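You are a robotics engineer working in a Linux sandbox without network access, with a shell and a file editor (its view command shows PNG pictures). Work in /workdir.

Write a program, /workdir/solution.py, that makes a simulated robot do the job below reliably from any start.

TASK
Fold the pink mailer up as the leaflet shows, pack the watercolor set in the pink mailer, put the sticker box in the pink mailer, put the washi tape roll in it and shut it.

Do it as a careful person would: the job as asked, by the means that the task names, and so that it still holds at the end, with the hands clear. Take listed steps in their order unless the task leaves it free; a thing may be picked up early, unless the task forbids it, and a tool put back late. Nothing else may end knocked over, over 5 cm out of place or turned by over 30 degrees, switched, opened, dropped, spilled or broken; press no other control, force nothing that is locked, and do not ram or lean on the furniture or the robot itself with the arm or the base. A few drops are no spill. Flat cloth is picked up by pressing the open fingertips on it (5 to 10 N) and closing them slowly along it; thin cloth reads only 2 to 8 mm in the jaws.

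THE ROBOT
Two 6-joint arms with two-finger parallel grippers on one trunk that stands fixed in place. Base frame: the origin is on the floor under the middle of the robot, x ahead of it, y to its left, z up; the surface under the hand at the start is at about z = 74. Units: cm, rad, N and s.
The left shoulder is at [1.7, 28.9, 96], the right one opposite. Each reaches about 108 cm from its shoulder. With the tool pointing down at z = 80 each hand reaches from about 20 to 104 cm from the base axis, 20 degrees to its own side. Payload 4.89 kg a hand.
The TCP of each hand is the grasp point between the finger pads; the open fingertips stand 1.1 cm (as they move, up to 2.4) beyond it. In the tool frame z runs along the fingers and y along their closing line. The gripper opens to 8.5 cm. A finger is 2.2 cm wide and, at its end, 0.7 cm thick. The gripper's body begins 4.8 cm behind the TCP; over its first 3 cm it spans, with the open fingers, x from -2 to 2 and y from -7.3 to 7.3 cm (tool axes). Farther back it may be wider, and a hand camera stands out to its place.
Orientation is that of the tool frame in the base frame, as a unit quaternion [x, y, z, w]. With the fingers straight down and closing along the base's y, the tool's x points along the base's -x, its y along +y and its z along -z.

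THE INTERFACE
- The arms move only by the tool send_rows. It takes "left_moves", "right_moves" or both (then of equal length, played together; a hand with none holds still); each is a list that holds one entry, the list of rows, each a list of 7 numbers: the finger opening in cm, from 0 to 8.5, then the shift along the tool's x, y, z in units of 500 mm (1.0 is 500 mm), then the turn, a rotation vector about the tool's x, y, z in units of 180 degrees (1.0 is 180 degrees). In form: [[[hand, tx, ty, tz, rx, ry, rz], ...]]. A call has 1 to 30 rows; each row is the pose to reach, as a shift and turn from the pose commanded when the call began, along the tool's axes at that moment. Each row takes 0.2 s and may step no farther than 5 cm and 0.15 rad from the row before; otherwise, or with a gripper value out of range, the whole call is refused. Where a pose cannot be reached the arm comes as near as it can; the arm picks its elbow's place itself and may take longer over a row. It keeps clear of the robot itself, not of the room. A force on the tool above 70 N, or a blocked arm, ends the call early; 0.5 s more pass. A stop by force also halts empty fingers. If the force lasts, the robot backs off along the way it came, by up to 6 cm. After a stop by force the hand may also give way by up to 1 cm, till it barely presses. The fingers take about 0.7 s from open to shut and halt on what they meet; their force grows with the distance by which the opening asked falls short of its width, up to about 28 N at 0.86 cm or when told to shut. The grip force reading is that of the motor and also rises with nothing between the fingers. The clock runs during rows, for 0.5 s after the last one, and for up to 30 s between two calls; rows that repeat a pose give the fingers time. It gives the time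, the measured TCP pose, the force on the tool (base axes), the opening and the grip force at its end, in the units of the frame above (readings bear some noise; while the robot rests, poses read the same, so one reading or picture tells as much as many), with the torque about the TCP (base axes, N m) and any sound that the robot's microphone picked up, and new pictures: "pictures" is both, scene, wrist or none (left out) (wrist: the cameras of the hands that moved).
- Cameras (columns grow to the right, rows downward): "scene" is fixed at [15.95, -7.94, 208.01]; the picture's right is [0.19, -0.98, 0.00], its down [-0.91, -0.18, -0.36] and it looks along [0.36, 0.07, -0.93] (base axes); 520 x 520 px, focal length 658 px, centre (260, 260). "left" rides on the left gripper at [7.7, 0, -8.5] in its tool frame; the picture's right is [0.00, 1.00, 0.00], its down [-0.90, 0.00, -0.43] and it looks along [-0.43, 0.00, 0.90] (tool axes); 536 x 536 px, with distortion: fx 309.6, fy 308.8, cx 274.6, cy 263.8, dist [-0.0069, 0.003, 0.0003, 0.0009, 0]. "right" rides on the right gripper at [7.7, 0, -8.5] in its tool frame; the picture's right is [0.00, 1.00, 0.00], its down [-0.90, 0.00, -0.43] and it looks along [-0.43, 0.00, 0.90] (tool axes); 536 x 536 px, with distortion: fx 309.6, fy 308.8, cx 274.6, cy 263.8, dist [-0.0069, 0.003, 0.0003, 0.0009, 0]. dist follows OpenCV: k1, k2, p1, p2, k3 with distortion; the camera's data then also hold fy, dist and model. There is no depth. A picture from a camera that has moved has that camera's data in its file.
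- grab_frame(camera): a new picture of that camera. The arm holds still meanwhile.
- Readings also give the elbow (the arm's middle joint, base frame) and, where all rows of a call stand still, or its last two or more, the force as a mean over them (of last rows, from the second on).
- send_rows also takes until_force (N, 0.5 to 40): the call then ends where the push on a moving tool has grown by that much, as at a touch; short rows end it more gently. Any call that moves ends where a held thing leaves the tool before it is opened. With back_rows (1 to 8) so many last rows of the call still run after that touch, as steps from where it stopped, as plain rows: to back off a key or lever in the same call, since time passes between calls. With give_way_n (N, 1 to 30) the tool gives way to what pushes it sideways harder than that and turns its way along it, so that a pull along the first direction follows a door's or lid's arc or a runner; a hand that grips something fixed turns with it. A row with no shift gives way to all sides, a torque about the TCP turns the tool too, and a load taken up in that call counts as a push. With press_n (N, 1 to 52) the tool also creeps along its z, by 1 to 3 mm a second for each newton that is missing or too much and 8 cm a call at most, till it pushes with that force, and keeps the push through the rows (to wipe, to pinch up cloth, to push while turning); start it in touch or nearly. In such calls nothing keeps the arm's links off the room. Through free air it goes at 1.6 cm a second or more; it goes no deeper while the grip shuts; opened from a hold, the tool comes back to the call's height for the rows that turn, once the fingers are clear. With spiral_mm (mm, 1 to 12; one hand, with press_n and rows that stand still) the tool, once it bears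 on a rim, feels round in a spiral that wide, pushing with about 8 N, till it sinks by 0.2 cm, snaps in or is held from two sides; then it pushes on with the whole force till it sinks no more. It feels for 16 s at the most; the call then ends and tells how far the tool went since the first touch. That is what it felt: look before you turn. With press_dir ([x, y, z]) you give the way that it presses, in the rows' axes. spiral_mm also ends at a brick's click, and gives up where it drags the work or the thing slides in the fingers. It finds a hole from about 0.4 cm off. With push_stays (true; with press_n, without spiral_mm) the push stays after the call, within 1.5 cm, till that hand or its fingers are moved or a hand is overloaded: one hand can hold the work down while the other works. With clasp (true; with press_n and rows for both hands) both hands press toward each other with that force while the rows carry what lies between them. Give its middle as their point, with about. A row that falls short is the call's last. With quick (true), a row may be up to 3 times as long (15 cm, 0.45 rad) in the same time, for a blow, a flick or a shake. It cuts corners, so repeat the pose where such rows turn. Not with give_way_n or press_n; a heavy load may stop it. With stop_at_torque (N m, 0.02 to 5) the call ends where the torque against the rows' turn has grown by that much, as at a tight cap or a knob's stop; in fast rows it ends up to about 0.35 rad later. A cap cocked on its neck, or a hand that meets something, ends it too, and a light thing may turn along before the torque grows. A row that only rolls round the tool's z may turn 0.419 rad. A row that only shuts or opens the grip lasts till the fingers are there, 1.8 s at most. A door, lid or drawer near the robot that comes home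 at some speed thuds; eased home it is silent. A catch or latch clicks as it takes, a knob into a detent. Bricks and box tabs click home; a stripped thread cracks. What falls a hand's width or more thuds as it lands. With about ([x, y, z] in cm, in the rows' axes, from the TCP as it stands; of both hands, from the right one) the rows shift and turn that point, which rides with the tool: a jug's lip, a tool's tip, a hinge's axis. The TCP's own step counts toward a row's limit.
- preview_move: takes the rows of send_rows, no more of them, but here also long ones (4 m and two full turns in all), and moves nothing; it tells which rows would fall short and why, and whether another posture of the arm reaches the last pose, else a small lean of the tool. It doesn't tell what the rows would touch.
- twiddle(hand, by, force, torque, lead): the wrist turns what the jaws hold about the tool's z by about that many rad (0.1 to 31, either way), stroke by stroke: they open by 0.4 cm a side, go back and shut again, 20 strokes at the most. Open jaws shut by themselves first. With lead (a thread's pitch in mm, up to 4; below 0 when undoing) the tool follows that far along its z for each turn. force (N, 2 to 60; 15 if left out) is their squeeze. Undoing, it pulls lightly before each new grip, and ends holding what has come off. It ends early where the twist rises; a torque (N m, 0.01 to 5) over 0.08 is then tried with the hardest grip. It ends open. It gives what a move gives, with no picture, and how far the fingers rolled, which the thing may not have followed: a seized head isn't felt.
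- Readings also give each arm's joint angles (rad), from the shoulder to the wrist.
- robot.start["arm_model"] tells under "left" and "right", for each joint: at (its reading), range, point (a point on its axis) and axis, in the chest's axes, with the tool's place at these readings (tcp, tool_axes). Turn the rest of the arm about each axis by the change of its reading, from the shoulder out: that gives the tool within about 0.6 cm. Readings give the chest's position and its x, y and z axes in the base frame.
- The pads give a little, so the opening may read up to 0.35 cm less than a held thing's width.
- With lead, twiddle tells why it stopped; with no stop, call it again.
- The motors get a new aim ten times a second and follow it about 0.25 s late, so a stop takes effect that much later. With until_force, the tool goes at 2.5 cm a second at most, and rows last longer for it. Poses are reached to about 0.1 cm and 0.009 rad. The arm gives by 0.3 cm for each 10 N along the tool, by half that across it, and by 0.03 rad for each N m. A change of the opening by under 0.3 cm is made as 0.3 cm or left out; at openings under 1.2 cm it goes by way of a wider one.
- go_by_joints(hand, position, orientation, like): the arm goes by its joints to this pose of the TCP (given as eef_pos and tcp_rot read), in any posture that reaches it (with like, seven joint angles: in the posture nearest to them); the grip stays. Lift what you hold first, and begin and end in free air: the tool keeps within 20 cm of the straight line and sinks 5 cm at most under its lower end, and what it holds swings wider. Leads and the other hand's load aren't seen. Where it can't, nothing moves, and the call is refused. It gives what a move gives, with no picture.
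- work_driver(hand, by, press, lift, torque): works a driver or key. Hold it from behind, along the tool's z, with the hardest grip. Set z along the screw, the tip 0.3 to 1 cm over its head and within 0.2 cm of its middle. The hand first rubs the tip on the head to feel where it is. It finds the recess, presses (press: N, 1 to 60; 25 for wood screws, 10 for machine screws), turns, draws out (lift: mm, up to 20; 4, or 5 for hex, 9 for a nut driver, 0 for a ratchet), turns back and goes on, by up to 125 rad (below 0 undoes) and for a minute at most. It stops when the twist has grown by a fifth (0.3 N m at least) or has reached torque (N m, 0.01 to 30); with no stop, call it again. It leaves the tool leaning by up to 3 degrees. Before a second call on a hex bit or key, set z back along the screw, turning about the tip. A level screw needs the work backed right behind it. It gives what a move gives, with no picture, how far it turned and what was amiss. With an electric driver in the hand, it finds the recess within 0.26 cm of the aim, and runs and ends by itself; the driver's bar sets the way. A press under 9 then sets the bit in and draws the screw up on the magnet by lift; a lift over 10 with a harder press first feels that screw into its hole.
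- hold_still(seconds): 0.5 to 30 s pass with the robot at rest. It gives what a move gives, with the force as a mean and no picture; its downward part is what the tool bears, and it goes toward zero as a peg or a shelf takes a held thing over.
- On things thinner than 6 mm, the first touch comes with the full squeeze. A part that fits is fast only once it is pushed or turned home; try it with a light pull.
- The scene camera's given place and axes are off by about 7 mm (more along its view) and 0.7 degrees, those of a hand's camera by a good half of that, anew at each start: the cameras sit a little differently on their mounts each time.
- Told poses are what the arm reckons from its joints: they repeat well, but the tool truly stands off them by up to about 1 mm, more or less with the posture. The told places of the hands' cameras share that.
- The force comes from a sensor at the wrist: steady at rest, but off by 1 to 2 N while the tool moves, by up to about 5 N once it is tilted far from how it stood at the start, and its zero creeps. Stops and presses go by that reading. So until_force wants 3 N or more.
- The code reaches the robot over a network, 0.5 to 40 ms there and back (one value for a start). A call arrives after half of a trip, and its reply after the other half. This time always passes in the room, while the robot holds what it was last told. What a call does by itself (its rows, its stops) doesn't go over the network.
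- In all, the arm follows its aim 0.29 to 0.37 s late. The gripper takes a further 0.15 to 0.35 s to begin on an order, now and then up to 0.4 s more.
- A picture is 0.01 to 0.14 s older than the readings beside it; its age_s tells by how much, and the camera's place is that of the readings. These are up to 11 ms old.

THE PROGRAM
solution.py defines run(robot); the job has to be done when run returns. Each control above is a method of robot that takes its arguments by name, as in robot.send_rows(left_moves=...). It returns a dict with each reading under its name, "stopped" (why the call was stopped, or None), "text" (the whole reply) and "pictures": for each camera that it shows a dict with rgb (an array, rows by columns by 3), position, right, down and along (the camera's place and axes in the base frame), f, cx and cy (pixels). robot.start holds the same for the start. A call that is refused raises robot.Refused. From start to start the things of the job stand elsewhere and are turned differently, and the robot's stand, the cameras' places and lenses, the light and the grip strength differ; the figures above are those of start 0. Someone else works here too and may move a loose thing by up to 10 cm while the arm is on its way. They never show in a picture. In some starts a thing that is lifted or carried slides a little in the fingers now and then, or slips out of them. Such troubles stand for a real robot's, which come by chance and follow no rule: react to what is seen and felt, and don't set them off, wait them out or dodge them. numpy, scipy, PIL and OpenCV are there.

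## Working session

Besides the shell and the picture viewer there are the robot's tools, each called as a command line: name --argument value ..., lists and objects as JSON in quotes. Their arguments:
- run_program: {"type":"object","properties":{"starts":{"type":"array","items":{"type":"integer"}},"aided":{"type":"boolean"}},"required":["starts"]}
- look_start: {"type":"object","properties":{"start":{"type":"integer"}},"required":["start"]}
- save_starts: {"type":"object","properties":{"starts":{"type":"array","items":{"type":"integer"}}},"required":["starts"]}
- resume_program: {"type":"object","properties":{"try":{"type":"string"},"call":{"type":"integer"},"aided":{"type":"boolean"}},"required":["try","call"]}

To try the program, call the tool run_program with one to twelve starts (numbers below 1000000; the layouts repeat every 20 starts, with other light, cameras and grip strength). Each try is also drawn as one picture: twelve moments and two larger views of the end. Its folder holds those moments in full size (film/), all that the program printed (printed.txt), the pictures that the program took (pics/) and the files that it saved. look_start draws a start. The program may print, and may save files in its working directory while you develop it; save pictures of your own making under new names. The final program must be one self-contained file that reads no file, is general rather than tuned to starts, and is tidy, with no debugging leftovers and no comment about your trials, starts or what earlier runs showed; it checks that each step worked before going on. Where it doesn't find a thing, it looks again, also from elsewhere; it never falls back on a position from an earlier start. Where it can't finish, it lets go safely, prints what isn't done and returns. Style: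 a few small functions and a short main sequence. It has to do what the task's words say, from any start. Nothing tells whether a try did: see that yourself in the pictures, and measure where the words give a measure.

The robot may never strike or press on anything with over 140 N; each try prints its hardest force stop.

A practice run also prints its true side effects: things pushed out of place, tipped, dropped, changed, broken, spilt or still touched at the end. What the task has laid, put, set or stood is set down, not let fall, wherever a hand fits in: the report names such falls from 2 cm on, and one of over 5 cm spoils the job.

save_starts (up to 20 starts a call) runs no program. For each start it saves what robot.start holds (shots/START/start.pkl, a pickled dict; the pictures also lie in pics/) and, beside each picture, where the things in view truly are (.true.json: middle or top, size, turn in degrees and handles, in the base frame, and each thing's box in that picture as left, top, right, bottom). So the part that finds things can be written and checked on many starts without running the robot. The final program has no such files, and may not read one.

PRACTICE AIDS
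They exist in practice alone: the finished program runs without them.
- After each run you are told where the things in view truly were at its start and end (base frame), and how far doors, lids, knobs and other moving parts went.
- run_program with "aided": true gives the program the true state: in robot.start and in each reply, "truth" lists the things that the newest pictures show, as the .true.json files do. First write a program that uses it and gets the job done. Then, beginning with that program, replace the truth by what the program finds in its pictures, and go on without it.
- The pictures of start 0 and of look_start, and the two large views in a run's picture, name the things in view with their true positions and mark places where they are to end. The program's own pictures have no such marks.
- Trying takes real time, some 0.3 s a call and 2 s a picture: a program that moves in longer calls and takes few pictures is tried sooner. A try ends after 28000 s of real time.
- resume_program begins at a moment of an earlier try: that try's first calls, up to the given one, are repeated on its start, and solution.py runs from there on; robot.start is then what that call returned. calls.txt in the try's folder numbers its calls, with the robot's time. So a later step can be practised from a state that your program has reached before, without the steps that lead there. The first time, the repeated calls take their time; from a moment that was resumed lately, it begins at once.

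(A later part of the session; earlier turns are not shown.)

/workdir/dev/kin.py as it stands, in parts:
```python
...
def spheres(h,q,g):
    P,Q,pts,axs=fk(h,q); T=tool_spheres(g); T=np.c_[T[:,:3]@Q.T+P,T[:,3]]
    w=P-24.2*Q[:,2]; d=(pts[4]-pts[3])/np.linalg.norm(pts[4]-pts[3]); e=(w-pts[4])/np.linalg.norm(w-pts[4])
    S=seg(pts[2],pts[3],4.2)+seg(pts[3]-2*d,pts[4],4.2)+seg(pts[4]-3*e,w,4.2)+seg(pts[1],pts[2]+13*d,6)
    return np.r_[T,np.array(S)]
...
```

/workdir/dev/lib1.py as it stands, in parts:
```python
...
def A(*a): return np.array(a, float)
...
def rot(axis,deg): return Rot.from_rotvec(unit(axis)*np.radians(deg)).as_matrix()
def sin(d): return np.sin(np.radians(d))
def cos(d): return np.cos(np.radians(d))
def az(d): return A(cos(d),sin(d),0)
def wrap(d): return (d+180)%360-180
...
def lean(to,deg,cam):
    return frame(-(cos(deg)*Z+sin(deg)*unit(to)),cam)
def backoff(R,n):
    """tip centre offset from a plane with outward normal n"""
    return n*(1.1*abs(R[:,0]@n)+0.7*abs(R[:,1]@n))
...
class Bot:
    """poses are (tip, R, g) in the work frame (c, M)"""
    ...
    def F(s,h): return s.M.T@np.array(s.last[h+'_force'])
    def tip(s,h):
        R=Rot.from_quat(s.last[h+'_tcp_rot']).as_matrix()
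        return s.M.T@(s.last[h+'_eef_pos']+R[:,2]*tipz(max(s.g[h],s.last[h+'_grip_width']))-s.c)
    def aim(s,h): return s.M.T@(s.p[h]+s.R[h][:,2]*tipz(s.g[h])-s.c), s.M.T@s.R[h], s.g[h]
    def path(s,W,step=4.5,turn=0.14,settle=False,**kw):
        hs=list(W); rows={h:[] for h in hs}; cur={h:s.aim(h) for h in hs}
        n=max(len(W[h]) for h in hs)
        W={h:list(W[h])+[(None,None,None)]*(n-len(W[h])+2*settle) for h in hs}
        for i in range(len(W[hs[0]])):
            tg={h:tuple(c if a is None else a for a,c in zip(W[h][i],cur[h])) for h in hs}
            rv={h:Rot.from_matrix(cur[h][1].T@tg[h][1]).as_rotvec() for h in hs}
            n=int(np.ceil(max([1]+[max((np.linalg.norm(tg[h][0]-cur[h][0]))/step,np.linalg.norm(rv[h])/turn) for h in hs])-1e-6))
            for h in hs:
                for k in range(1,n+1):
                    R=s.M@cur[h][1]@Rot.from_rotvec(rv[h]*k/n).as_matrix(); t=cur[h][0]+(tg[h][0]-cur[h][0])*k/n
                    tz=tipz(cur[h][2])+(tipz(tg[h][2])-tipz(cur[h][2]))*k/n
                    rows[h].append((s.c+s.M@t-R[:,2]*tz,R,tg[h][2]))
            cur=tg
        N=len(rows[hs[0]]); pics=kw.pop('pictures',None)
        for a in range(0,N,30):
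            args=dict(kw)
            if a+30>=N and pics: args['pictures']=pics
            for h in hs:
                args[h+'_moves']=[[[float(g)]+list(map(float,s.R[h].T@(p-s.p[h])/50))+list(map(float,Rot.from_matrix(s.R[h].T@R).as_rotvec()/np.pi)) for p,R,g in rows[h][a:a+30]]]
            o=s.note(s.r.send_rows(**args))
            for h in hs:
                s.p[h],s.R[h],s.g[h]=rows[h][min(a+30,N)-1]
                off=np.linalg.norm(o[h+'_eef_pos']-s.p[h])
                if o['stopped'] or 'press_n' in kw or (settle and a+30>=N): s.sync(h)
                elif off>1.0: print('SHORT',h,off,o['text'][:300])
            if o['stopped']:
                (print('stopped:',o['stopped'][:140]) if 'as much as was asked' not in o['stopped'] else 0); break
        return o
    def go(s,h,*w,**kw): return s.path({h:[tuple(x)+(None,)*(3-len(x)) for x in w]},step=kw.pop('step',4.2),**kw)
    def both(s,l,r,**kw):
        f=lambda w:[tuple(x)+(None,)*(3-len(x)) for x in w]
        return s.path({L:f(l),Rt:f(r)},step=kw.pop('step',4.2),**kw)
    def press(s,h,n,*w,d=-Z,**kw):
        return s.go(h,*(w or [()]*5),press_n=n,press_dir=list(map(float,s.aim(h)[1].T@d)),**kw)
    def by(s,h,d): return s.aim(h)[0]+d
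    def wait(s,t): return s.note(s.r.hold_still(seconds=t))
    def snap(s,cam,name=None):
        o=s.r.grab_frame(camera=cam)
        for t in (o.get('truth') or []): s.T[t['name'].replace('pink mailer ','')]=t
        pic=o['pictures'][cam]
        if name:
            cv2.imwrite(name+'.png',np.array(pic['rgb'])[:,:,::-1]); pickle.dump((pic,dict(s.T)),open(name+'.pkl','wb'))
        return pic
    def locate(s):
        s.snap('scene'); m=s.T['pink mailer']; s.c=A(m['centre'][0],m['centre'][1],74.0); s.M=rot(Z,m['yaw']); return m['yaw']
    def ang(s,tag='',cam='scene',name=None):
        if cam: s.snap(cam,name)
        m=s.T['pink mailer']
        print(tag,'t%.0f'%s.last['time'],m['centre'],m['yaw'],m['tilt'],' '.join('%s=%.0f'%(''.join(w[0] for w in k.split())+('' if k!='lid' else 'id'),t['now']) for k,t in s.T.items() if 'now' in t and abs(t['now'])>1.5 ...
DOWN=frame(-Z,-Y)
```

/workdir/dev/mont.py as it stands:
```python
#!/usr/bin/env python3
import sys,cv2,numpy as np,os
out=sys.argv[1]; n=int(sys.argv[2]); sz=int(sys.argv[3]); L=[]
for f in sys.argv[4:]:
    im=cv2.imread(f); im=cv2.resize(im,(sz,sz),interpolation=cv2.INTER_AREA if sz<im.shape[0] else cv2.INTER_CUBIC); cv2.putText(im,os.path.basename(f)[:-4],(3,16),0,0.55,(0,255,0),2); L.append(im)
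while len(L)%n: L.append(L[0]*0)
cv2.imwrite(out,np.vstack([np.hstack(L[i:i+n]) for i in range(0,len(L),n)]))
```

run_program --starts '[4]' --aided true

```text
start 4: the program ran to its end; ended at 25 s after 17 calls; force stops 0; side effects: fm box is still touched; fm box back is still touched; picture: runs/018_start4/film.png
truly, at the start (base frame, cm): pink mailer middle [57.0, -1.8, 74.1], turned -63.0 degrees; watercolor set middle [68.1, 25.9, 74.8], turned -90.0 degrees; pink mailer inside top [57.3, -1.6, 74.3], turned -63.0 degrees; sticker box middle [48.5, -35.1, 74.8], turned 113.0 degrees; washi tape roll middle [47.4, -25.3, 74.8], turned 26.0 degrees; yellow painting t-shirt middle [64.7, -58.0, 76.2], its own corners (two of the hem, then the upper outer ends) [[59.6, -60.3, 74.3], [65.1, -57.4, 74.2], [67.9, -64.2, 74.1], [60.3, -46.5, 74.1]], the middle of its top edge [69.2, -54.5, 74.2], 22% lying open; pink mailer left back ear middle [59.8, 12.0, 74.1], turned to 0.0 degrees (shut 90.0, open 0.0); pink mailer left wall top middle [49.9, 12.2, 74.1], turned to 0.0 degrees (shut 90.0, open 0.0); pink mailer left outer wall middle [51.5, 9.0, 74.1], turned to -0.0 degrees (shut 90.0, open 0.0); pink mailer left inner wall middle [48.3, 15.4, 74.1], turned to 0.0 degrees (shut 90.0, open 0.0); pink mailer left lid wing middle [68.1, 15.2, 74.1], turned to 0.0 degrees (shut 90.0, open 0.0); pink mailer back wall middle [64.9, 2.3, 74.1], turned to -0.0 degrees (shut 90.0, open 0.0); pink mailer lid middle [72.7, 6.2, 74.1], turned to -0.0 degrees (shut 90.0, open 0.0); pink mailer left front ear middle [44.2, 4.1, 74.1], turned to -0.0 degrees (shut 90.0, open 0.0); pink mailer right inner wall middle [65.7, -18.9, 74.1], turned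 to 0.0 degrees (shut 90.0, open 0.0); pink mailer tuck flap middle [80.2, 10.0, 74.1], turned to -0.0 degrees (shut 90.0, open 0.0)
truly, at the end (base frame, cm): pink mailer middle [57.3, -2.2, 74.1], turned -63.0 degrees; pink mailer inside top [57.7, -2.0, 74.3], turned -63.0 degrees; sticker box middle [48.5, -35.1, 74.8], turned 113.0 degrees; washi tape roll middle [47.4, -25.3, 74.8], turned 26.0 degrees; pink mailer back wall middle [65.3, 1.8, 74.1], turned to 0.0 degrees (shut 90.0, open 0.0); pink mailer left back ear middle [60.2, 11.6, 74.2], turned to 0.1 degrees (shut 90.0, open 0.0); pink mailer right back ear middle [70.1, -8.1, 74.2], turned to 0.1 degrees (shut 90.0, open 0.0); pink mailer lid middle [73.1, 5.7, 74.1], turned to -0.0 degrees (shut 90.0, open 0.0); pink mailer left outer wall middle [51.9, 8.6, 74.2], turned to 0.0 degrees (shut 90.0, open 0.0); pink mailer right outer wall middle [62.7, -13.0, 74.2], turned to 0.0 degrees (shut 90.0, open 0.0); pink mailer front wall middle [49.4, -6.2, 74.2], turned to 0.0 degrees (shut 90.0, open 0.0); pink mailer left lid wing middle [68.6, 14.7, 74.2], turned to 0.0 degrees (shut 90.0, open 0.0); pink mailer left wall top middle [50.3, 11.8, 74.2], turned to -0.0 degrees (shut 90.0, open 0.0); pink mailer right lid wing middle [77.6, -3.3, 74.2], turned to 0.0 degrees (shut 90.0, open 0.0); pink mailer right wall top middle [64.4, -16.2, 74.2], turned to -0.0 degrees (shut 90.0, open 0.0); pink mailer left front ear middle [44.5, 3.7, 74.2], turned to 0.0 degrees (shut 90.0, open 0.0)
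truly, parts that move: pink mailer left back ear turns from 90 (shut) to 0 (open) degrees: 0 at the start, 0 to 0.1 on the way, 0.1 at the end; pink mailer left wall top turns from 90 (shut) to 0 (open) degrees: 0 at the start, 0 to 0 on the way, -0 at the end; pink mailer left outer wall turns from 90 (shut) to 0 (open) degrees: -0 at the start, -0 to -0 on the way, 0 at the end; pink mailer left inner wall turns from 90 (shut) to 0 (open) degrees: 0 at the start, 0 to 0 on the way, 0 at the end; pink mailer left lid wing turns from 90 (shut) to 0 (open) degrees: 0 at the start, 0 to 0 on the way, 0 at the end; pink mailer back wall turns from 90 (shut) to 0 (open) degrees: -0 at the start, -0 to -0 on the way, 0 at the end; pink mailer lid turns from 90 (shut) to 0 (open) degrees: -0 at the start, -0 to -0 on the way, -0 at the end; pink mailer left front ear turns from 90 (shut) to 0 (open) degrees: -0 at the start, -0 to -0 on the way, 0 at the end
10 [0.  5.  0.2] [-2.2 -1.5  9.9]
 [0.1 8.9 0.2] [-1.5 -5.2  9.2] t6 [60.0, -0.7, 74.1] -63.0 0 
 [0.1 5.3 0.2] [0.1 4.2 8.5] t7 [57.2, -2.0, 74.1] -62.0 0 
 r [0.2 5.1 0.2] [0.9 0.6 9.7] t9 [57.2, -2.0, 74.1] -62.0 0 
 r [0.1 5.2 0.1] [-0.3  1.5  7.5] t11 [57.1, -2.0, 74.1] -62.0 0 
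20 [0.1 5.2 0.1] [-2.7 -1.2 18.9]
 [ 0.1  8.8 -0.1] [-0.4 -8.8 17.7] t14 [60.3, -0.8, 74.1] -62.0 0 
 [ 0.1  5.4 -0.1] [-0.1  7.6 18.1] t15 [57.4, -2.1, 74.1] -62.0 0 
 r [ 0.1  5.2 -0.3] [-1.6  0.8 18.2] t17 [57.4, -2.1, 74.1] -62.0 0 
 r [ 0.1  5.2 -0.5] [ 0.4  2.1 17.2] t19 [57.4, -2.1, 74.1] -62.0 0 
20 [ 0.1  5.2 -0.5] [-2.   2.3 19.6]
 [ 0.   8.8 -0.6] [-2.2 -8.2 18.2] t22 [60.1, -0.7, 74.2] -64.0 0 
 [ 0.1  5.5 -0.6] [ 0.3  8.4 18.6] t23 [57.4, -2.2, 74.1] -63.0 0 
 r [ 0.1  5.2 -0.8] [ 0.6 -0.6 16.8] t24 [57.3, -2.2, 74.1] -63.0 0 
 r [ 0.   5.3 -0.9] [-1.3  5.7 15.3] t25 [57.3, -2.2, 74.1] -63.0 0
```

```bash
cd /workdir; ls runs/018_start4/pics/*left.png | tail -12 | tr '\n' ' '; f=($(ls runs/018_start4/pics/*left.png)); python3 dev/mont.py v/a.png 3 330 ${f[1]} ${f[7]} ${f[12]}
```

```text
runs/018_start4/pics/004_left.png runs/018_start4/pics/006_left.png runs/018_start4/pics/007_left.png runs/018_start4/pics/008_left.png runs/018_start4/pics/011_left.png runs/018_start4/pics/012_left.png runs/018_start4/pics/013_left.png runs/018_start4/pics/015_left.png runs/018_start4/pics/017_left.png runs/018_start4/pics/018_left.png runs/018_start4/pics/020_left.png runs/018_start4/pics/021_left.png 
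```

View /workdir/v/a.png

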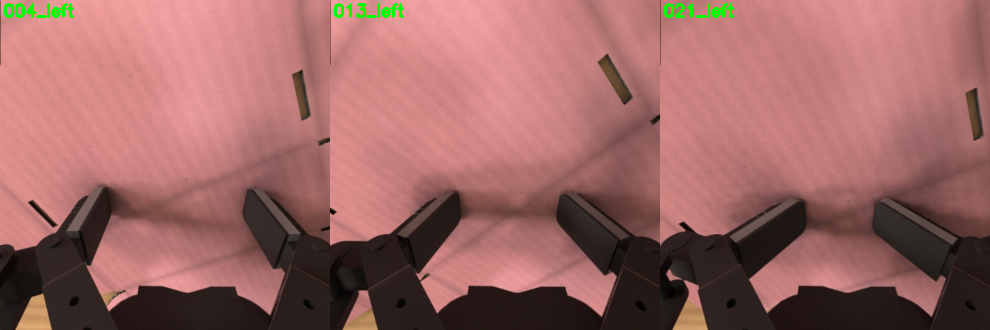

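```bash
cd /workdir/dev; cat > e4.py <<'EOF'
def run(robot):
    b=Bot(robot); yaw=b.locate()
    R=b.M.T@rot(Z,-90)@DOWN; P={L:A(-14,0,0),Rt:A(14,0,0)}
    b.both([(P[L]+12*Z,R,0),(P[L]+0.6*Z,)],[(P[Rt]+12*Z,R,0),(P[Rt]+0.6*Z,)])
    def show(tag): b.ang(f'{tag} {b.tip(L)} {b.F(L)} {b.tip(Rt)} {b.F(Rt)}')
    def mv(n,a0,a1,t,st):
        w={h:[(rot(Z,a)@P[h]+t+Z*b.aim(h)[0][2],rot(Z,a)@R) for a in np.linspace(a0,a1,4)[1:]] for h in P}
        b.both(w[L],w[Rt],press_n=n,step=st); show(f'{n} {a1} {st}')
    b.both([()]*5,[()]*5,press_n=6); show('')
    mv(6,0,-15,0,0.7); mv(6,-15,15,0,1.5); mv(6,15,-15,0,3); mv(12,-15,15,0,1.5); mv(12,15,0,0,1.5)
    b.go(Rt,(b.by(Rt,2*Z),),settle=True)
    b.press(L,35,push_stays=True)
    b.go(Rt,(A(14,0,.5),)); b.press(Rt,6)
    for d in(X,Y,-X,-Y):
        b.press(Rt,6,(b.by(Rt,d*2),),step=0.4); print(b.tip(Rt),b.F(Rt),b.F(L))
    show('end')
EOF
./mk lib1.py e4.py
```

```text
(no output)
```

run_program --starts '[4]' --aided true

```text
start 4: the program ran to its end; ended at 26 s after 23 calls; force stops 0; side effects: fm box right side is still touched; fm box left side is still touched; picture: runs/019_start4/film.png
truly, at the start (base frame, cm): pink mailer middle [57.0, -1.8, 74.1], turned -63.0 degrees; watercolor set middle [68.1, 25.9, 74.8], turned -90.0 degrees; pink mailer inside top [57.3, -1.6, 74.3], turned -63.0 degrees; sticker box middle [48.5, -35.1, 74.8], turned 113.0 degrees; washi tape roll middle [47.4, -25.3, 74.8], turned 26.0 degrees; yellow painting t-shirt middle [64.7, -58.0, 76.2], its own corners (two of the hem, then the upper outer ends) [[59.6, -60.3, 74.3], [65.1, -57.4, 74.2], [67.9, -64.2, 74.1], [60.3, -46.5, 74.1]], the middle of its top edge [69.2, -54.5, 74.2], 22%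 lying open; pink mailer left back ear middle [59.8, 12.0, 74.1], turned to 0.0 degrees (shut 90.0, open 0.0); pink mailer left wall top middle [49.9, 12.2, 74.1], turned to 0.0 degrees (shut 90.0, open 0.0); pink mailer left outer wall middle [51.5, 9.0, 74.1], turned to -0.0 degrees (shut 90.0, open 0.0); pink mailer left inner wall middle [48.3, 15.4, 74.1], turned to 0.0 degrees (shut 90.0, open 0.0); pink mailer left lid wing middle [68.1, 15.2, 74.1], turned to 0.0 degrees (shut 90.0, open 0.0); pink mailer back wall middle [64.9, 2.3, 74.1], turned to -0.0 degrees (shut 90.0, open 0.0); pink mailer lid middle [72.7, 6.2, 74.1], turned to -0.0 degrees (shut 90.0, open 0.0); pink mailer left front ear middle [44.2, 4.1, 74.1], turned to -0.0 degrees (shut 90.0, open 0.0); pink mailer right inner wall middle [65.7, -18.9, 74.1], turned to 0.0 degrees (shut 90.0, open 0.0); pink mailer tuck flap middle [80.2, 10.0, 74.1], turned to -0.0 degrees (shut 90.0, open 0.0)
truly, at the end (base frame, cm): pink mailer middle [56.9, -2.3, 74.1], turned -61.0 degrees; watercolor set middle [68.1, 25.9, 74.8], turned -90.0 degrees; pink mailer inside top [57.2, -2.1, 74.3], turned -61.0 degrees; sticker box middle [48.5, -35.1, 74.8], turned 113.0 degrees; washi tape roll middle [47.4, -25.3, 74.8], turned 26.0 degrees; pink mailer left wall top middle [49.3, 11.4, 74.1], turned to 0.6 degrees (shut 90.0, open 0.0); pink mailer right outer wall middle [62.7, -12.9, 74.1], turned to -0.0 degrees (shut 90.0, open 0.0); pink mailer right wall top middle [64.5, -16.1, 74.1], turned to 0.1 degrees (shut 90.0, open 0.0); pink mailer left outer wall middle [51.0, 8.3, 74.1], turned to -0.1 degrees (shut 90.0, open 0.0); pink mailer left inner wall middle [47.6, 14.5, 74.2], turned to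 0.0 degrees (shut 90.0, open 0.0); pink mailer right inner wall middle [66.2, -19.2, 74.2], turned to 0.0 degrees (shut 90.0, open 0.0); pink mailer left back ear middle [59.2, 11.5, 74.2], turned to 0.0 degrees (shut 90.0, open 0.0); pink mailer right back ear middle [69.9, -7.7, 74.2], turned to 0.0 degrees (shut 90.0, open 0.0); pink mailer right front ear middle [54.5, -16.2, 74.2], turned to 0.0 degrees (shut 90.0, open 0.0); pink mailer left front ear middle [43.9, 3.1, 74.2], turned to 0.0 degrees (shut 90.0, open 0.0); pink mailer back wall middle [64.7, 2.0, 74.1], turned to 0.0 degrees (shut 90.0, open 0.0)
truly, parts that move: pink mailer left back ear turns from 90 (shut) to 0 (open) degrees: 0 at the start, 0 to 0 on the way, 0 at the end; pink mailer left wall top turns from 90 (shut) to 0 (open) degrees: 0 at the start, 0 to 0.6 on the way, 0.6 at the end; pink mailer left outer wall turns from 90 (shut) to 0 (open) degrees: -0 at the start, -0.1 to -0 on the way, -0.1 at the end; pink mailer left inner wall turns from 90 (shut) to 0 (open) degrees: 0 at the start, 0 to 0 on the way, 0 at the end; pink mailer left lid wing turns from 90 (shut) to 0 (open) degrees: 0 at the start, 0 to 0 on the way, 0 at the end; pink mailer back wall turns from 90 (shut) to 0 (open) degrees: -0 at the start, -0 to -0 on the way, 0 at the end; pink mailer lid turns from 90 (shut) to 0 (open) degrees: -0 at the start, -0 to -0 on the way, -0 at the end; pink mailer left front ear turns from 90 (shut) to 0 (open) degrees: -0 at the start, -0 to -0 on the way, 0 at the end
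 [-14.    0.    0.2] [-0.2 -0.1  5.8] [14.   0.   0.2] [-0.6 -0.9  5.5] t4 [57.0, -1.8, 74.1] -63.0 0 
6 -15 0.7 [-13.5   3.6   0.2] [-1.3 -1.9  5.5] [13.6 -3.4  0.3] [0.2 3.  6. ] t6 [56.9, -1.8, 74.1] -74.0 0 
6 15 1.5 [-13.5  -3.5   0.3] [-0.6  2.6  4.3] [13.5  3.4  0.3] [ 0.6 -2.1  5.5] t8 [56.9, -2.0, 74.2] -52.0 0 
6 -15 3 [-13.6   3.5   0.2] [-0.4 -3.5  6.4] [13.5 -3.4  0.3] [-0.7  3.4  6.5] t10 [56.6, -2.1, 74.1] -74.0 0 
12 15 1.5 [-13.5  -3.3   0.2] [-1.   5.8 11.4] [13.6  3.5  0.2] [ 0.2 -5.1 10.5] t12 [56.9, -2.4, 74.1] -51.0 0 
12 0 1.5 [-14.   -0.4   0.2] [ 1.6 -6.2 13.7] [14.   0.3  0.2] [-1.4  6.  11.7] t13 [56.7, -2.4, 74.1] -61.0 0 
[15.9  0.1  0.3] [-3.9 -0.   6.2] [-5.4 -9.4 33.1]
[16.   2.   0.3] [ 0.2 -2.7  5.2] [-2.8 -6.8 34.8]
[14.2  2.2  0.3] [3.1 0.2 6.9] [-3.3 -6.9 34.6]
[14.   0.2  0.3] [-0.5  3.6  5.8] [-3.5 -7.  34.2]
end [-14.   -0.4   0.2] [-3.5 -7.  34.2] [14.   0.2  0.3] [-0.5  3.6  5.8] t26 [56.9, -2.3, 74.1] -61.0 0
```

```bash
cd /workdir/dev
cat > s0.py <<'EOF'
def carry(b,goal):
    yaw=b.locate(); d=wrap(-90-yaw); R=DOWN; S={L:A(-1,1,1),Rt:A(1,1,1)}
    b.both(*[[(A(15.2,13.3,12)*S[h],R,0),(A(15.2,13.3,0.5)*S[h],)] for h in S])
    b.both([()]*4,[()]*4,press_n=4)
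    z={h:b.aim(h)[0][2]*Z for h in S}
    b.both(*[[(A(11.7,12.95,0)*S[h]+z[h],)] for h in S],press_n=4,step=1); b.ang(f'in {b.tip(L)} {b.F(L)} {b.tip(Rt)} {b.F(Rt)}')
    z={h:b.aim(h)[0][2]*Z for h in S}; t=b.M.T@(goal-b.c)
    b.both(*[[(rot(Z,d*k)@(A(11.7,12.95,0)*S[h])+t*k+z[h],rot(Z,d*k)@R) for k in np.linspace(0,1,15)[1:]] for h in S],press_n=4,step=2)
    b.ang(f'at {b.tip(L)} {b.F(L)} {b.tip(Rt)} {b.F(Rt)}'); b.c=goal; b.M=rot(Z,-90)
    b.both(*[[(b.by(h,X*S[h]*1.0),),(b.by(h,X*S[h]*1.0+8*Z),)] for h in S],settle=True)
    b.locate(); b.ang('dragged',None)
EOF
cat > s1.py <<'EOF'
def back(b):
    R=lean(az(30),50,az(120))
    P=lambda a,x,r: A(x,5.65+r*cos(a),r*sin(a))
    b.both([(A(-3,-10,8),DOWN),(A(-3,-10,0.8),)],[(A(12,28,8),R),(A(9.5,27,0.7),)])
    for z in(-1,-2,-2.8):
        b.go(L,(A(-3,-10+0.1*z*z,z),),step=0.6); b.ang(f'see {z} {b.F(L)}',Rt)
    b.snap(Rt,'see')
    b.go(Rt,(A(5.5,24.6,0.7),),step=1.5); b.ang('under',Rt,'under')
    b.go(L,(A(-3,-9.5,1),),step=0.8); b.ang('let',Rt)
    RH=lean(-Y,40,-Y)
    b.go(L,(A(-2,1,6),RH),(A(-2,1,1.3),)); b.press(L,20,push_stays=True); b.ang(f'hold {b.F(L)}',Rt)
    for a0,a1 in((3,15),(15,30),(30,60),(60,80)):
        b.go(Rt,*[(P(a,5.5,19)+backoff(R,A(0,sin(a),-cos(a))),) for a in np.linspace(a0,a1,6)[1:]],step=2); b.ang(f'{a1} {b.F(Rt)}')
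def run(robot):
    b=Bot(robot); carry(b,A(39.5+3.35,0,74)); back(b)
EOF
./mk lib1.py s0.py s1.py
```

```text
(no output)
```

run_program --starts '[4]' --aided true

```text
start 4: the program ran to its end; ended at 34 s after 32 calls; force stops 0; side effects: fm box is still touched; fm box flap is still touched; picture: runs/020_start4/film.png
truly, at the start (base frame, cm): pink mailer middle [57.0, -1.8, 74.1], turned -63.0 degrees; watercolor set middle [68.1, 25.9, 74.8], turned -90.0 degrees; pink mailer inside top [57.3, -1.6, 74.3], turned -63.0 degrees; sticker box middle [48.5, -35.1, 74.8], turned 113.0 degrees; washi tape roll middle [47.4, -25.3, 74.8], turned 26.0 degrees; yellow painting t-shirt middle [64.7, -58.0, 76.2], its own corners (two of the hem, then the upper outer ends) [[59.6, -60.3, 74.3], [65.1, -57.4, 74.2], [67.9, -64.2, 74.1], [60.3, -46.5, 74.1]], the middle of its top edge [69.2, -54.5, 74.2], 22% lying open; pink mailer left back ear middle [59.8, 12.0, 74.1], turned to 0.0 degrees (shut 90.0, open 0.0); pink mailer left wall top middle [49.9, 12.2, 74.1], turned to 0.0 degrees (shut 90.0, open 0.0); pink mailer left outer wall middle [51.5, 9.0, 74.1], turned to -0.0 degrees (shut 90.0, open 0.0); pink mailer left inner wall middle [48.3, 15.4, 74.1], turned to 0.0 degrees (shut 90.0, open 0.0); pink mailer left lid wing middle [68.1, 15.2, 74.1], turned to 0.0 degrees (shut 90.0, open 0.0); pink mailer back wall middle [64.9, 2.3, 74.1], turned to -0.0 degrees (shut 90.0, open 0.0); pink mailer lid middle [72.7, 6.2, 74.1], turned to -0.0 degrees (shut 90.0, open 0.0); pink mailer left front ear middle [44.2, 4.1, 74.1], turned to -0.0 degrees (shut 90.0, open 0.0); pink mailer right inner wall middle [65.7, -18.9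, 74.1], turned to 0.0 degrees (shut 90.0, open 0.0); pink mailer tuck flap middle [80.2, 10.0, 74.1], turned to -0.0 degrees (shut 90.0, open 0.0)
truly, at the end (base frame, cm): pink mailer middle [42.2, 0.3, 74.1], turned -88.0 degrees; watercolor set middle [68.1, 25.9, 74.8], turned -90.0 degrees; pink mailer inside top [42.6, 0.3, 74.3], turned -88.0 degrees; sticker box middle [48.5, -35.1, 74.8], turned 113.0 degrees; washi tape roll middle [46.8, -25.8, 74.8], turned 37.0 degrees; pink mailer back wall middle [48.9, 0.5, 77.2], turned to 71.5 degrees (shut 90.0, open 0.0); pink mailer tuck flap middle [51.7, 0.7, 94.1], turned to 1.4 degrees (shut 90.0, open 0.0); pink mailer right lid wing middle [51.1, -9.5, 85.8], turned to 0.0 degrees (shut 90.0, open 0.0); pink mailer front wall middle [33.4, -0.1, 74.1], turned to -1.5 degrees (shut 90.0, open 0.0); pink mailer left outer wall middle [41.7, 12.3, 74.2], turned to 0.0 degrees (shut 90.0, open 0.0); pink mailer left back ear middle [48.4, 11.5, 77.1], turned to 0.0 degrees (shut 90.0, open 0.0); pink mailer lid middle [50.7, 0.6, 85.8], turned to 10.7 degrees (shut 90.0, open 0.0); pink mailer left front ear middle [33.0, 10.9, 74.1], turned to 0.0 degrees (shut 90.0, open 0.0); pink mailer right outer wall middle [42.7, -11.8, 74.2], turned to 0.0 degrees (shut 90.0, open 0.0); pink mailer left wall top middle [41.5, 15.9, 74.2], turned to 0.0 degrees (shut 90.0, open 0.0); pink mailer right back ear middle [49.3, -10.5, 77.1], turned to 0.0 degrees (shut 90.0, open 0.0)
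truly, parts that move: pink mailer left back ear turns from 90 (shut) to 0 (open) degrees: 0 at the start, 0 to 0 on the way, 0 at the end; pink mailer left wall top turns from 90 (shut) to 0 (open) degrees: 0 at the start, 0 to 0 on the way, 0 at the end; pink mailer left outer wall turns from 90 (shut) to 0 (open) degrees: -0 at the start, -0 to -0 on the way, 0 at the end; pink mailer left inner wall turns from 90 (shut) to 0 (open) degrees: 0 at the start, 0 to 0 on the way, 0 at the end; pink mailer left lid wing turns from 90 (shut) to 0 (open) degrees: 0 at the start, 0 to 0 on the way, 0 at the end; pink mailer back wall turns from 90 (shut) to 0 (open) degrees: -0 at the start, -0.8 to 71.5 on the way, 71.5 at the end; pink mailer lid turns from 90 (shut) to 0 (open) degrees: -0 at the start, -0 to 11.5 on the way, 10.7 at the end; pink mailer left front ear turns from 90 (shut) to 0 (open) degrees: -0 at the start, -0 to -0 on the way, 0 at the end
in [-11.8  12.9  -0.1] [-3.7  0.4  6. ] [11.8 12.9 -0. ] [3.1 0.3 5.3] t6 [57.0, -1.8, 74.1] -63.0 0 
at [-12.5   5.1  -0. ] [-0.3  2.4  3.4] [ 8.2 -5.6 -0. ] [-0.2  2.3  2.6] t9 [43.0, 0.0, 74.2] -90.0 0 
dragged t11 [42.9, 0.0, 74.2] -90.0 0 
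see -1 [-0.9  0.2  0.9] t18 [42.8, 0.0, 74.8] -90.0 11 
see -2 [0.2 0.7 0.4] t19 [42.6, 0.0, 75.4] -90.0 22 
see -2.8 [-0.1 -0.7  0.9] t20 [42.2, 0.0, 75.8] -91.0 32 
under t21 [42.2, 0.0, 75.8] -91.0 32 
let t23 [42.2, 0.2, 74.5] -89.0 7 
hold [-1.4 -0.9 20. ] t27 [42.2, 0.3, 74.1] -88.0 0 bw=5 lid=4
15 [ 1.5  0.8 -1.3] t28 [42.2, 0.3, 74.1] -88.0 0 bw=12 lid=9
30 [ 0.   1.3 -0.7] t30 [42.2, 0.3, 74.1] -88.0 0 bw=24 lid=12
60 [-1.6  1.1 -0.6] t32 [42.2, 0.3, 74.1] -88.0 0 bw=52 lid=11
80 [-0.3  0.6 -0.9] t34 [42.2, 0.3, 74.1] -88.0 0 bw=72 lid=11
```

```bash
cd /workdir/dev
cat > s1.py <<'EOF'
def hold(b,h,p,R,via=(),n=20):
    b.go(h,*via,(p+6*Z,R,0),(p+0.6*Z+backoff(R,Z),)); b.press(h,n,push_stays=True)
def back(b):
    R=lean(az(30),50,az(120))
    P=lambda a,x,r: A(x,5.65+r*cos(a),0.1+r*sin(a))+backoff(R,A(0,sin(a),-cos(a)))
    b.both([(A(-3,-10,8),DOWN),(A(-3,-10,0.8),)],[(A(12,28,8),R),(A(9.5,27,0.7),)])
    b.go(L,(A(-3,-10,-0.6),),step=0.4); b.ang('see',Rt)
    b.go(Rt,(A(5.5,24.6,0.7),),step=1.5)
    b.go(L,(A(-3,-10,1),),step=0.6)
    hold(b,L,A(-2,1,0),lean(-Y,40,-Y)); b.ang(f'hold {b.F(L)}',Rt)
    b.go(Rt,*[(P(a,5.5,19),) for a in np.linspace(3,85,18)],*[(P(a,x,r),) for a,x,r in((85,5.5,12),(82,5,4.8))],step=2); b.ang(f'85 {b.F(Rt)}')
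    b.go(Rt,*[(P(a,5,4.8),) for a in np.linspace(90,142,8)],step=1); b.ang(f'140 {b.F(Rt)}',name='b140')
    b.wait(10)
    b.go(Rt,*[(P(a,5,4.8),) for a in np.linspace(130,70,5)],(A(20,13,7),),(A(24,0,14),)); 
    b.go(L,(b.by(L,A(0,-2,5)),),settle=True); b.ang('back done')
def front(b):
    R=lean(az(-45),50,az(-135))
    P=lambda a,r: A(5,-5.65-r*cos(a),0.1+r*sin(a))+backoff(R,A(0,-sin(a),-cos(a)))
    hold(b,L,A(-3.5,2,0),lean(-X,20,-Y))
    b.go(Rt,(A(14,-16,10),R),(A(8,-15,-2),),(A(5,-10.8,-2.9),)); b.ang('under',Rt)
    b.go(Rt,*[(P(a,np.interp(a,[30,90],[5.2,4.5])),) for a in np.linspace(0,90,10)],step=1.2); b.ang(f'90 {b.F(Rt)}')
    b.go(Rt,*[(P(a,4.5),) for a in np.linspace(100,142,6)],step=1); b.ang(f'140 {b.F(Rt)}',name='f140')
    b.wait(10)
    b.go(Rt,*[(P(a,4.5),) for a in np.linspace(130,60,5)]); b.ang('front done')
def ear(b,s,e):
    """s: side +1 right; e: -1 front, +1 back"""
    h=Rt if s>0 else L; m=A(s,e,1)
    R=lean(az(-30)*m,50,A(-0.5*s*e,-0.87,0))
    P=lambda a,r: (A(8.5+r*cos(a),5.75-r*sin(a),2.0))*m+backoff(R,A(sin(a),cos(a),0)*m)
    b.go(h,(A(19,9,8)*m,R),(A(16,9.5,2)*m,),(A(12.5,8.4,2)*m,))
    b.go(h,*[(P(a,3.6),) for a in np.linspace(0,90,7)],step=1.2); b.ang(f'ear90 {b.F(h)}',h)
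    b.go(h,*[(P(a,3.4),) for a in np.linspace(100,165,6)],step=1); b.ang(f'ear165 {b.F(h)}',h,f'ear{s}{e}')
    b.wait(4)
    b.go(h,*[(P(a,3.8),) for a in np.linspace(150,80,4)],(A(19,0,8)*m,)); b.ang('ear done')
def run(robot):
    b=Bot(robot); b.locate(); back(b); b.locate(); front(b); ear(b,1,-1); ear(b,1,1)
EOF
./mk lib1.py s1.py; sed -n 1,12p ../runs/020_start4/calls.txt | tr '\n' ';'
```

```text
1 0.0 s grab_frame;2 3.1 s send_rows;3 4.5 s send_rows;4 6.0 s send_rows;5 6.0 s grab_frame;6 9.4 s send_rows;7 9.5 s grab_frame;8 11.1 s send_rows;9 11.2 s grab_frame;10 16.2 s send_rows;11 17.6 s send_rows;12 17.7 s grab_frame;
```

resume_program --try "020_start4" --call 9 --aided true

```text
start 4: the program ran to its end; ended at 101 s after 45 calls; force stops 0; side effects: fm box is still touched; picture: runs/021_start4/film.png
truly, at the start (base frame, cm): pink mailer middle [57.0, -1.8, 74.1], turned -63.0 degrees; watercolor set middle [68.1, 25.9, 74.8], turned -90.0 degrees; pink mailer inside top [57.3, -1.6, 74.3], turned -63.0 degrees; sticker box middle [48.5, -35.1, 74.8], turned 113.0 degrees; washi tape roll middle [47.4, -25.3, 74.8], turned 26.0 degrees; yellow painting t-shirt middle [64.7, -58.0, 76.2], its own corners (two of the hem, then the upper outer ends) [[59.6, -60.3, 74.3], [65.1, -57.4, 74.2], [67.9, -64.2, 74.1], [60.3, -46.5, 74.1]], the middle of its top edge [69.2, -54.5, 74.2], 22% lying open; pink mailer left back ear middle [59.8, 12.0, 74.1], turned to 0.0 degrees (shut 90.0, open 0.0); pink mailer left wall top middle [49.9, 12.2, 74.1], turned to 0.0 degrees (shut 90.0, open 0.0); pink mailer left outer wall middle [51.5, 9.0, 74.1], turned to -0.0 degrees (shut 90.0, open 0.0); pink mailer left inner wall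 middle [48.3, 15.4, 74.1], turned to 0.0 degrees (shut 90.0, open 0.0); pink mailer left lid wing middle [68.1, 15.2, 74.1], turned to 0.0 degrees (shut 90.0, open 0.0); pink mailer back wall middle [64.9, 2.3, 74.1], turned to -0.0 degrees (shut 90.0, open 0.0); pink mailer lid middle [72.7, 6.2, 74.1], turned to -0.0 degrees (shut 90.0, open 0.0); pink mailer left front ear middle [44.2, 4.1, 74.1], turned to -0.0 degrees (shut 90.0, open 0.0); pink mailer right inner wall middle [65.7, -18.9, 74.1], turned to 0.0 degrees (shut 90.0, open 0.0); pink mailer tuck flap middle [80.2, 10.0, 74.1], turned to -0.0 degrees (shut 90.0, open 0.0)
truly, at the end (base frame, cm): pink mailer middle [43.1, 0.5, 74.1], turned -79.0 degrees; watercolor set middle [68.1, 25.9, 74.8], turned -90.0 degrees; pink mailer inside top [43.4, 0.6, 74.3], turned -79.0 degrees; sticker box middle [48.5, -35.1, 74.8], turned 113.0 degrees; washi tape roll middle [46.8, -25.8, 74.8], turned 37.0 degrees; pink mailer back wall middle [51.6, 2.1, 75.4], turned to 22.2 degrees (shut 90.0, open 0.0); pink mailer left outer wall middle [40.8, 12.4, 74.2], turned to 0.1 degrees (shut 90.0, open 0.0); pink mailer left back ear middle [49.4, 12.9, 75.3], turned to 0.0 degrees (shut 90.0, open 0.0); pink mailer left wall top middle [40.1, 15.9, 74.2], turned to 0.0 degrees (shut 90.0, open 0.0); pink mailer front wall middle [34.3, -1.2, 74.1], turned to -1.1 degrees (shut 90.0, open 0.0); pink mailer left front ear middle [32.4, 9.6, 74.1], turned to 0.0 degrees (shut 90.0, open 0.0); pink mailer left inner wall middle [39.4, 19.4, 74.2], turned to 0.0 degrees (shut 90.0, open 0.0); pink mailer lid middle [59.5, 3.6, 78.6], turned to -0.8 degrees (shut 90.0, open 0.0); pink mailer left lid wing middle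 [57.7, 13.6, 78.6], turned to 0.0 degrees (shut 90.0, open 0.0); pink mailer right back ear middle [53.5, -8.7, 75.3], turned to 0.0 degrees (shut 90.0, open 0.0); pink mailer right outer wall middle [45.3, -11.4, 74.2], turned to 0.0 degrees (shut 90.0, open 0.0)
truly, parts that move: pink mailer left back ear turns from 90 (shut) to 0 (open) degrees: 0 at the start, 0 to 0 on the way, 0 at the end; pink mailer left wall top turns from 90 (shut) to 0 (open) degrees: 0 at the start, 0 to 0 on the way, 0 at the end; pink mailer left outer wall turns from 90 (shut) to 0 (open) degrees: -0 at the start, -0 to 0.1 on the way, 0.1 at the end; pink mailer left inner wall turns from 90 (shut) to 0 (open) degrees: 0 at the start, 0 to 0 on the way, 0 at the end; pink mailer left lid wing turns from 90 (shut) to 0 (open) degrees: 0 at the start, 0 to 0 on the way, 0 at the end; pink mailer back wall turns from 90 (shut) to 0 (open) degrees: -0 at the start, -0.6 to 22.2 on the way, 22.2 at the end; pink mailer lid turns from 90 (shut) to 0 (open) degrees: -0 at the start, -0.8 to 4.3 on the way, -0.8 at the end; pink mailer left front ear turns from 90 (shut) to 0 (open) degrees: -0 at the start, -0 to -0 on the way, 0 at the end
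20.9]
left_still pressing with: 20
left_moment: [-0.07, 0.14, -0.09]
left_grip_width: 0.0
left_grasp_force: 30.0
left_joint angles: [0.372, 0.487, 0.0, 2.264, 2.944, 1.274, 0.592]
left_e
ear90 [-1.2 -0.9 -0.4] t78 [43.0, 0.5, 74.1] -79.0 0 bw=22
SHORT right 18.655655601814313 time: 79.5
left_eef_pos: [44.21, 5.09, 76.51]
left_tcp_rot: [-0.093, 0.98, -0.174, 0.017]
left_force: [-5.1, 1.6, 21.1]
left_still pressing with: 20
left_moment: [-0.04, 0.07, -0.07]
left_grip_width: 0.0
left_grasp_force: 30.1
left_joint angles: [0.372, 0.487, 0.0, 2.264, 2.944, 1.274, 0.592]
left_e
ear165 [-0.9 -0.9 -1.3] t80 [43.0, 0.5, 74.1] -79.0 0 bw=22
SHORT right 19.634319756527525 time: 86.3
left_eef_pos: [44.22, 5.08, 76.51]
left_tcp_rot: [-0.093, 0.98, -0.174, 0.017]
left_force: [-5.1, 1.9, 21.0]
left_still pressing with: 20
left_moment: [-0.05, 0.1, -0.05]
left_grip_width: 0.0
left_grasp_force: 29.6
left_joint angles: [0.372, 0.487, 0.0, 2.264, 2.944, 1.276, 0.592]
left_el
ear done t86 [43.0, 0.5, 74.1] -79.0 0 bw=22
SHORT right 21.26504905527791 time: 89.3
left_eef_pos: [44.22, 5.08, 76.51]
left_tcp_rot: [-0.094, 0.98, -0.174, 0.018]
left_force: [-2.5, 3.3, 18.6]
left_still pressing with: 20
left_moment: [-0.04, 0.06, -0.06]
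left_grip_width: 0.0
left_grasp_force: 29.9
left_joint angles: [0.374, 0.487, 0.0, 2.265, 2.946, 1.276, 0.593]
left_e
SHORT right 19.21572124159449 time: 91.6
left_eef_pos: [44.22, 5.08, 76.51]
left_tcp_rot: [-0.094, 0.98, -0.174, 0.018]
left_force: [-2.1, 2.8, 20.4]
left_still pressing with: 20
left_moment: [-0.02, 0.1, -0.08]
left_grip_width: 0.0
left_grasp_force: 30.1
left_joint angles: [0.374, 0.487, 0.0, 2.264, 2.946, 1.278, 0.593]
left_el
ear90 [0.4 0.2 0. ] t92 [43.1, 0.5, 74.1] -79.0 0 bw=22
SHORT right 19.690587540925794 time: 93.5
left_eef_pos: [44.22, 5.08, 76.51]
left_tcp_rot: [-0.094, 0.98, -0.174, 0.018]
left_force: [-2.7, 3.3, 20.8]
left_still pressing with: 20
left_moment: [-0.03, 0.06, -0.07]
left_grip_width: 0.0
left_grasp_force: 29.9
left_joint angles: [0.374, 0.487, 0.0, 2.264, 2.946, 1.278, 0.593]
left_e
ear165 [0.3 0.3 0.3] t94 [43.1, 0.5, 74.1] -79.0 0 bw=22
SHORT right 19.167475567524598 time: 100.9
left_eef_pos: [44.23, 5.07, 76.51]
left_tcp_rot: [-0.094, 0.98, -0.174, 0.018]
left_force: [-2.9, 3.5, 21.1]
left_still pressing with: 20
left_moment: [-0.05, 0.03, -0.03]
left_grip_width: 0.0
left_grasp_force: 30.1
left_joint angles: [0.374, 0.487, 0.0, 2.264, 2.946, 1.278, 0.595]
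left_
ear done t101 [43.1, 0.5, 74.1] -79.0 0 bw=22
```

```bash
cd /workdir; grep -v '^left_' runs/021_start4/printed.txt | head -24 | cut -c1-200; sed -i "s/print('SHORT',h,off,o\['text'\]\[:300\])/print('SHORT',h,round(off,1),[l[:200] for l in o['text'].split('\\\\n') if not l.startswith(('left_','right_','time','chest'))]); raise SystemExit/" dev/lib1.py; grep -n SHORT dev/lib1.py
```

```text
see t18 [42.9, 0.0, 74.6] -90.0 7 
hold [-1.1 -1.5 19.3] t24 [42.8, 0.3, 74.1] -87.0 0 bw=6 lid=4
85 [-0.4 -0.5  0.4] t30 [43.2, 0.6, 74.1] -79.0 0 bw=22
140 [-0.7  0.6  0.2] t32 [43.2, 0.6, 74.1] -79.0 0 bw=22
back done t48 [43.0, 0.5, 74.2] -79.0 0 bw=22
SHORT right 18.970851950150106 time: 54.8
under t55 [43.0, 0.5, 74.1] -79.0 0 bw=22
SHORT right 19.015896024986137 time: 57.9
90 [ 0.5 -0.6  0.3] t58 [43.0, 0.5, 74.1] -79.0 0 bw=22
SHORT right 18.85622738731841 time: 59.7
140 [-0.1  0.1  0.9] t60 [43.0, 0.5, 74.1] -79.0 0 bw=22
SHORT right 19.058851959081025 time: 72.0
front done t72 [43.0, 0.5, 74.1] -79.0 0 bw=22
SHORT right 18.209736795795642 time: 75.4
SHORT right 18.66861641774336 time: 77.6
ear90 [-1.2 -0.9 -0.4] t78 [43.0, 0.5, 74.1] -79.0 0 bw=22
SHORT right 18.655655601814313 time: 79.5
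ear165 [-0.9 -0.9 -1.3] t80 [43.0, 0.5, 74.1] -79.0 0 bw=22
SHORT right 19.634319756527525 time: 86.3
ear done t86 [43.0, 0.5, 74.1] -79.0 0 bw=22
SHORT right 21.26504905527791 time: 89.3
SHORT right 19.21572124159449 time: 91.6
ear90 [0.4 0.2 0. ] t92 [43.1, 0.5, 74.1] -79.0 0 bw=22
SHORT right 19.690587540925794 time: 93.5
63:                elif off>1.0: print('SHORT',h,round(off,1),[l[:200] for l in o['text'].split('\n') if not l.startswith(('left_','right_','time','chest'))]); raise SystemExit
```

View /workdir/runs/021_start4/film.png

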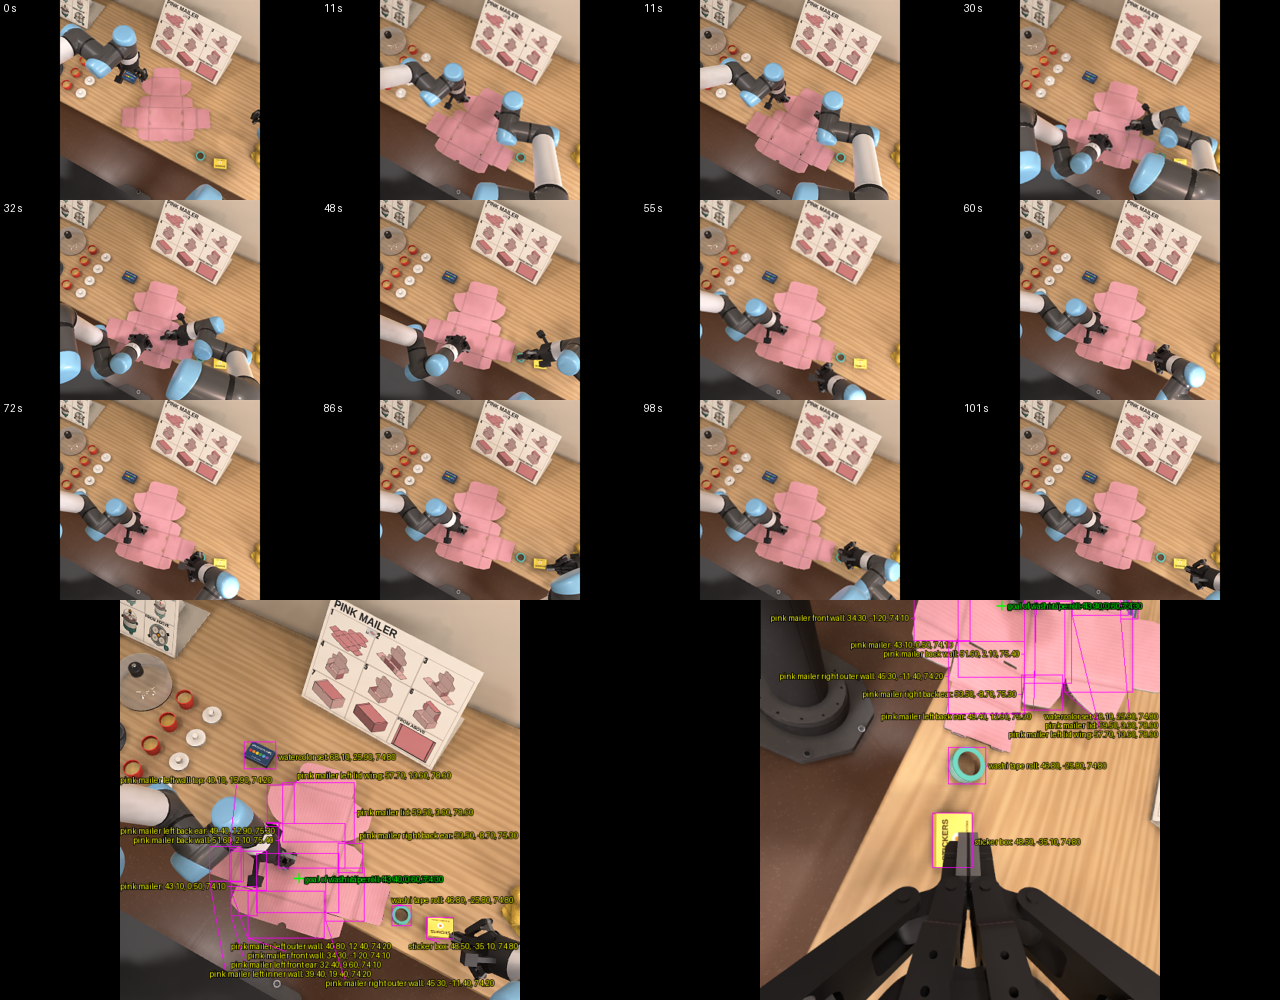

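```bash
cd /workdir/dev; python3 - <<'EOF'
s=open('s1.py').read()
s=s.replace("R=lean(az(30),50,az(120))","R=lean(az(30),65,az(120))")
s=s.replace("[(A(12,28,8),R),(A(9.5,27,0.7),)]","[(A(12,28,10),R),(A(9.5,27,2.6),)]").replace("A(-3,-10,-0.6)","A(-3,-10,-1.1)").replace("A(5.5,24.6,0.7)","A(4.5,24.4,2.6)")
s=s.replace("P(a,5.5,19),) for a in np.linspace(3,85,18)","P(a,4.5,18.8),) for a in np.linspace(12,85,16)")
open('s1.py','w').write(s)
EOF
./mk lib1.py s1.py
```

```text
(no output)
```

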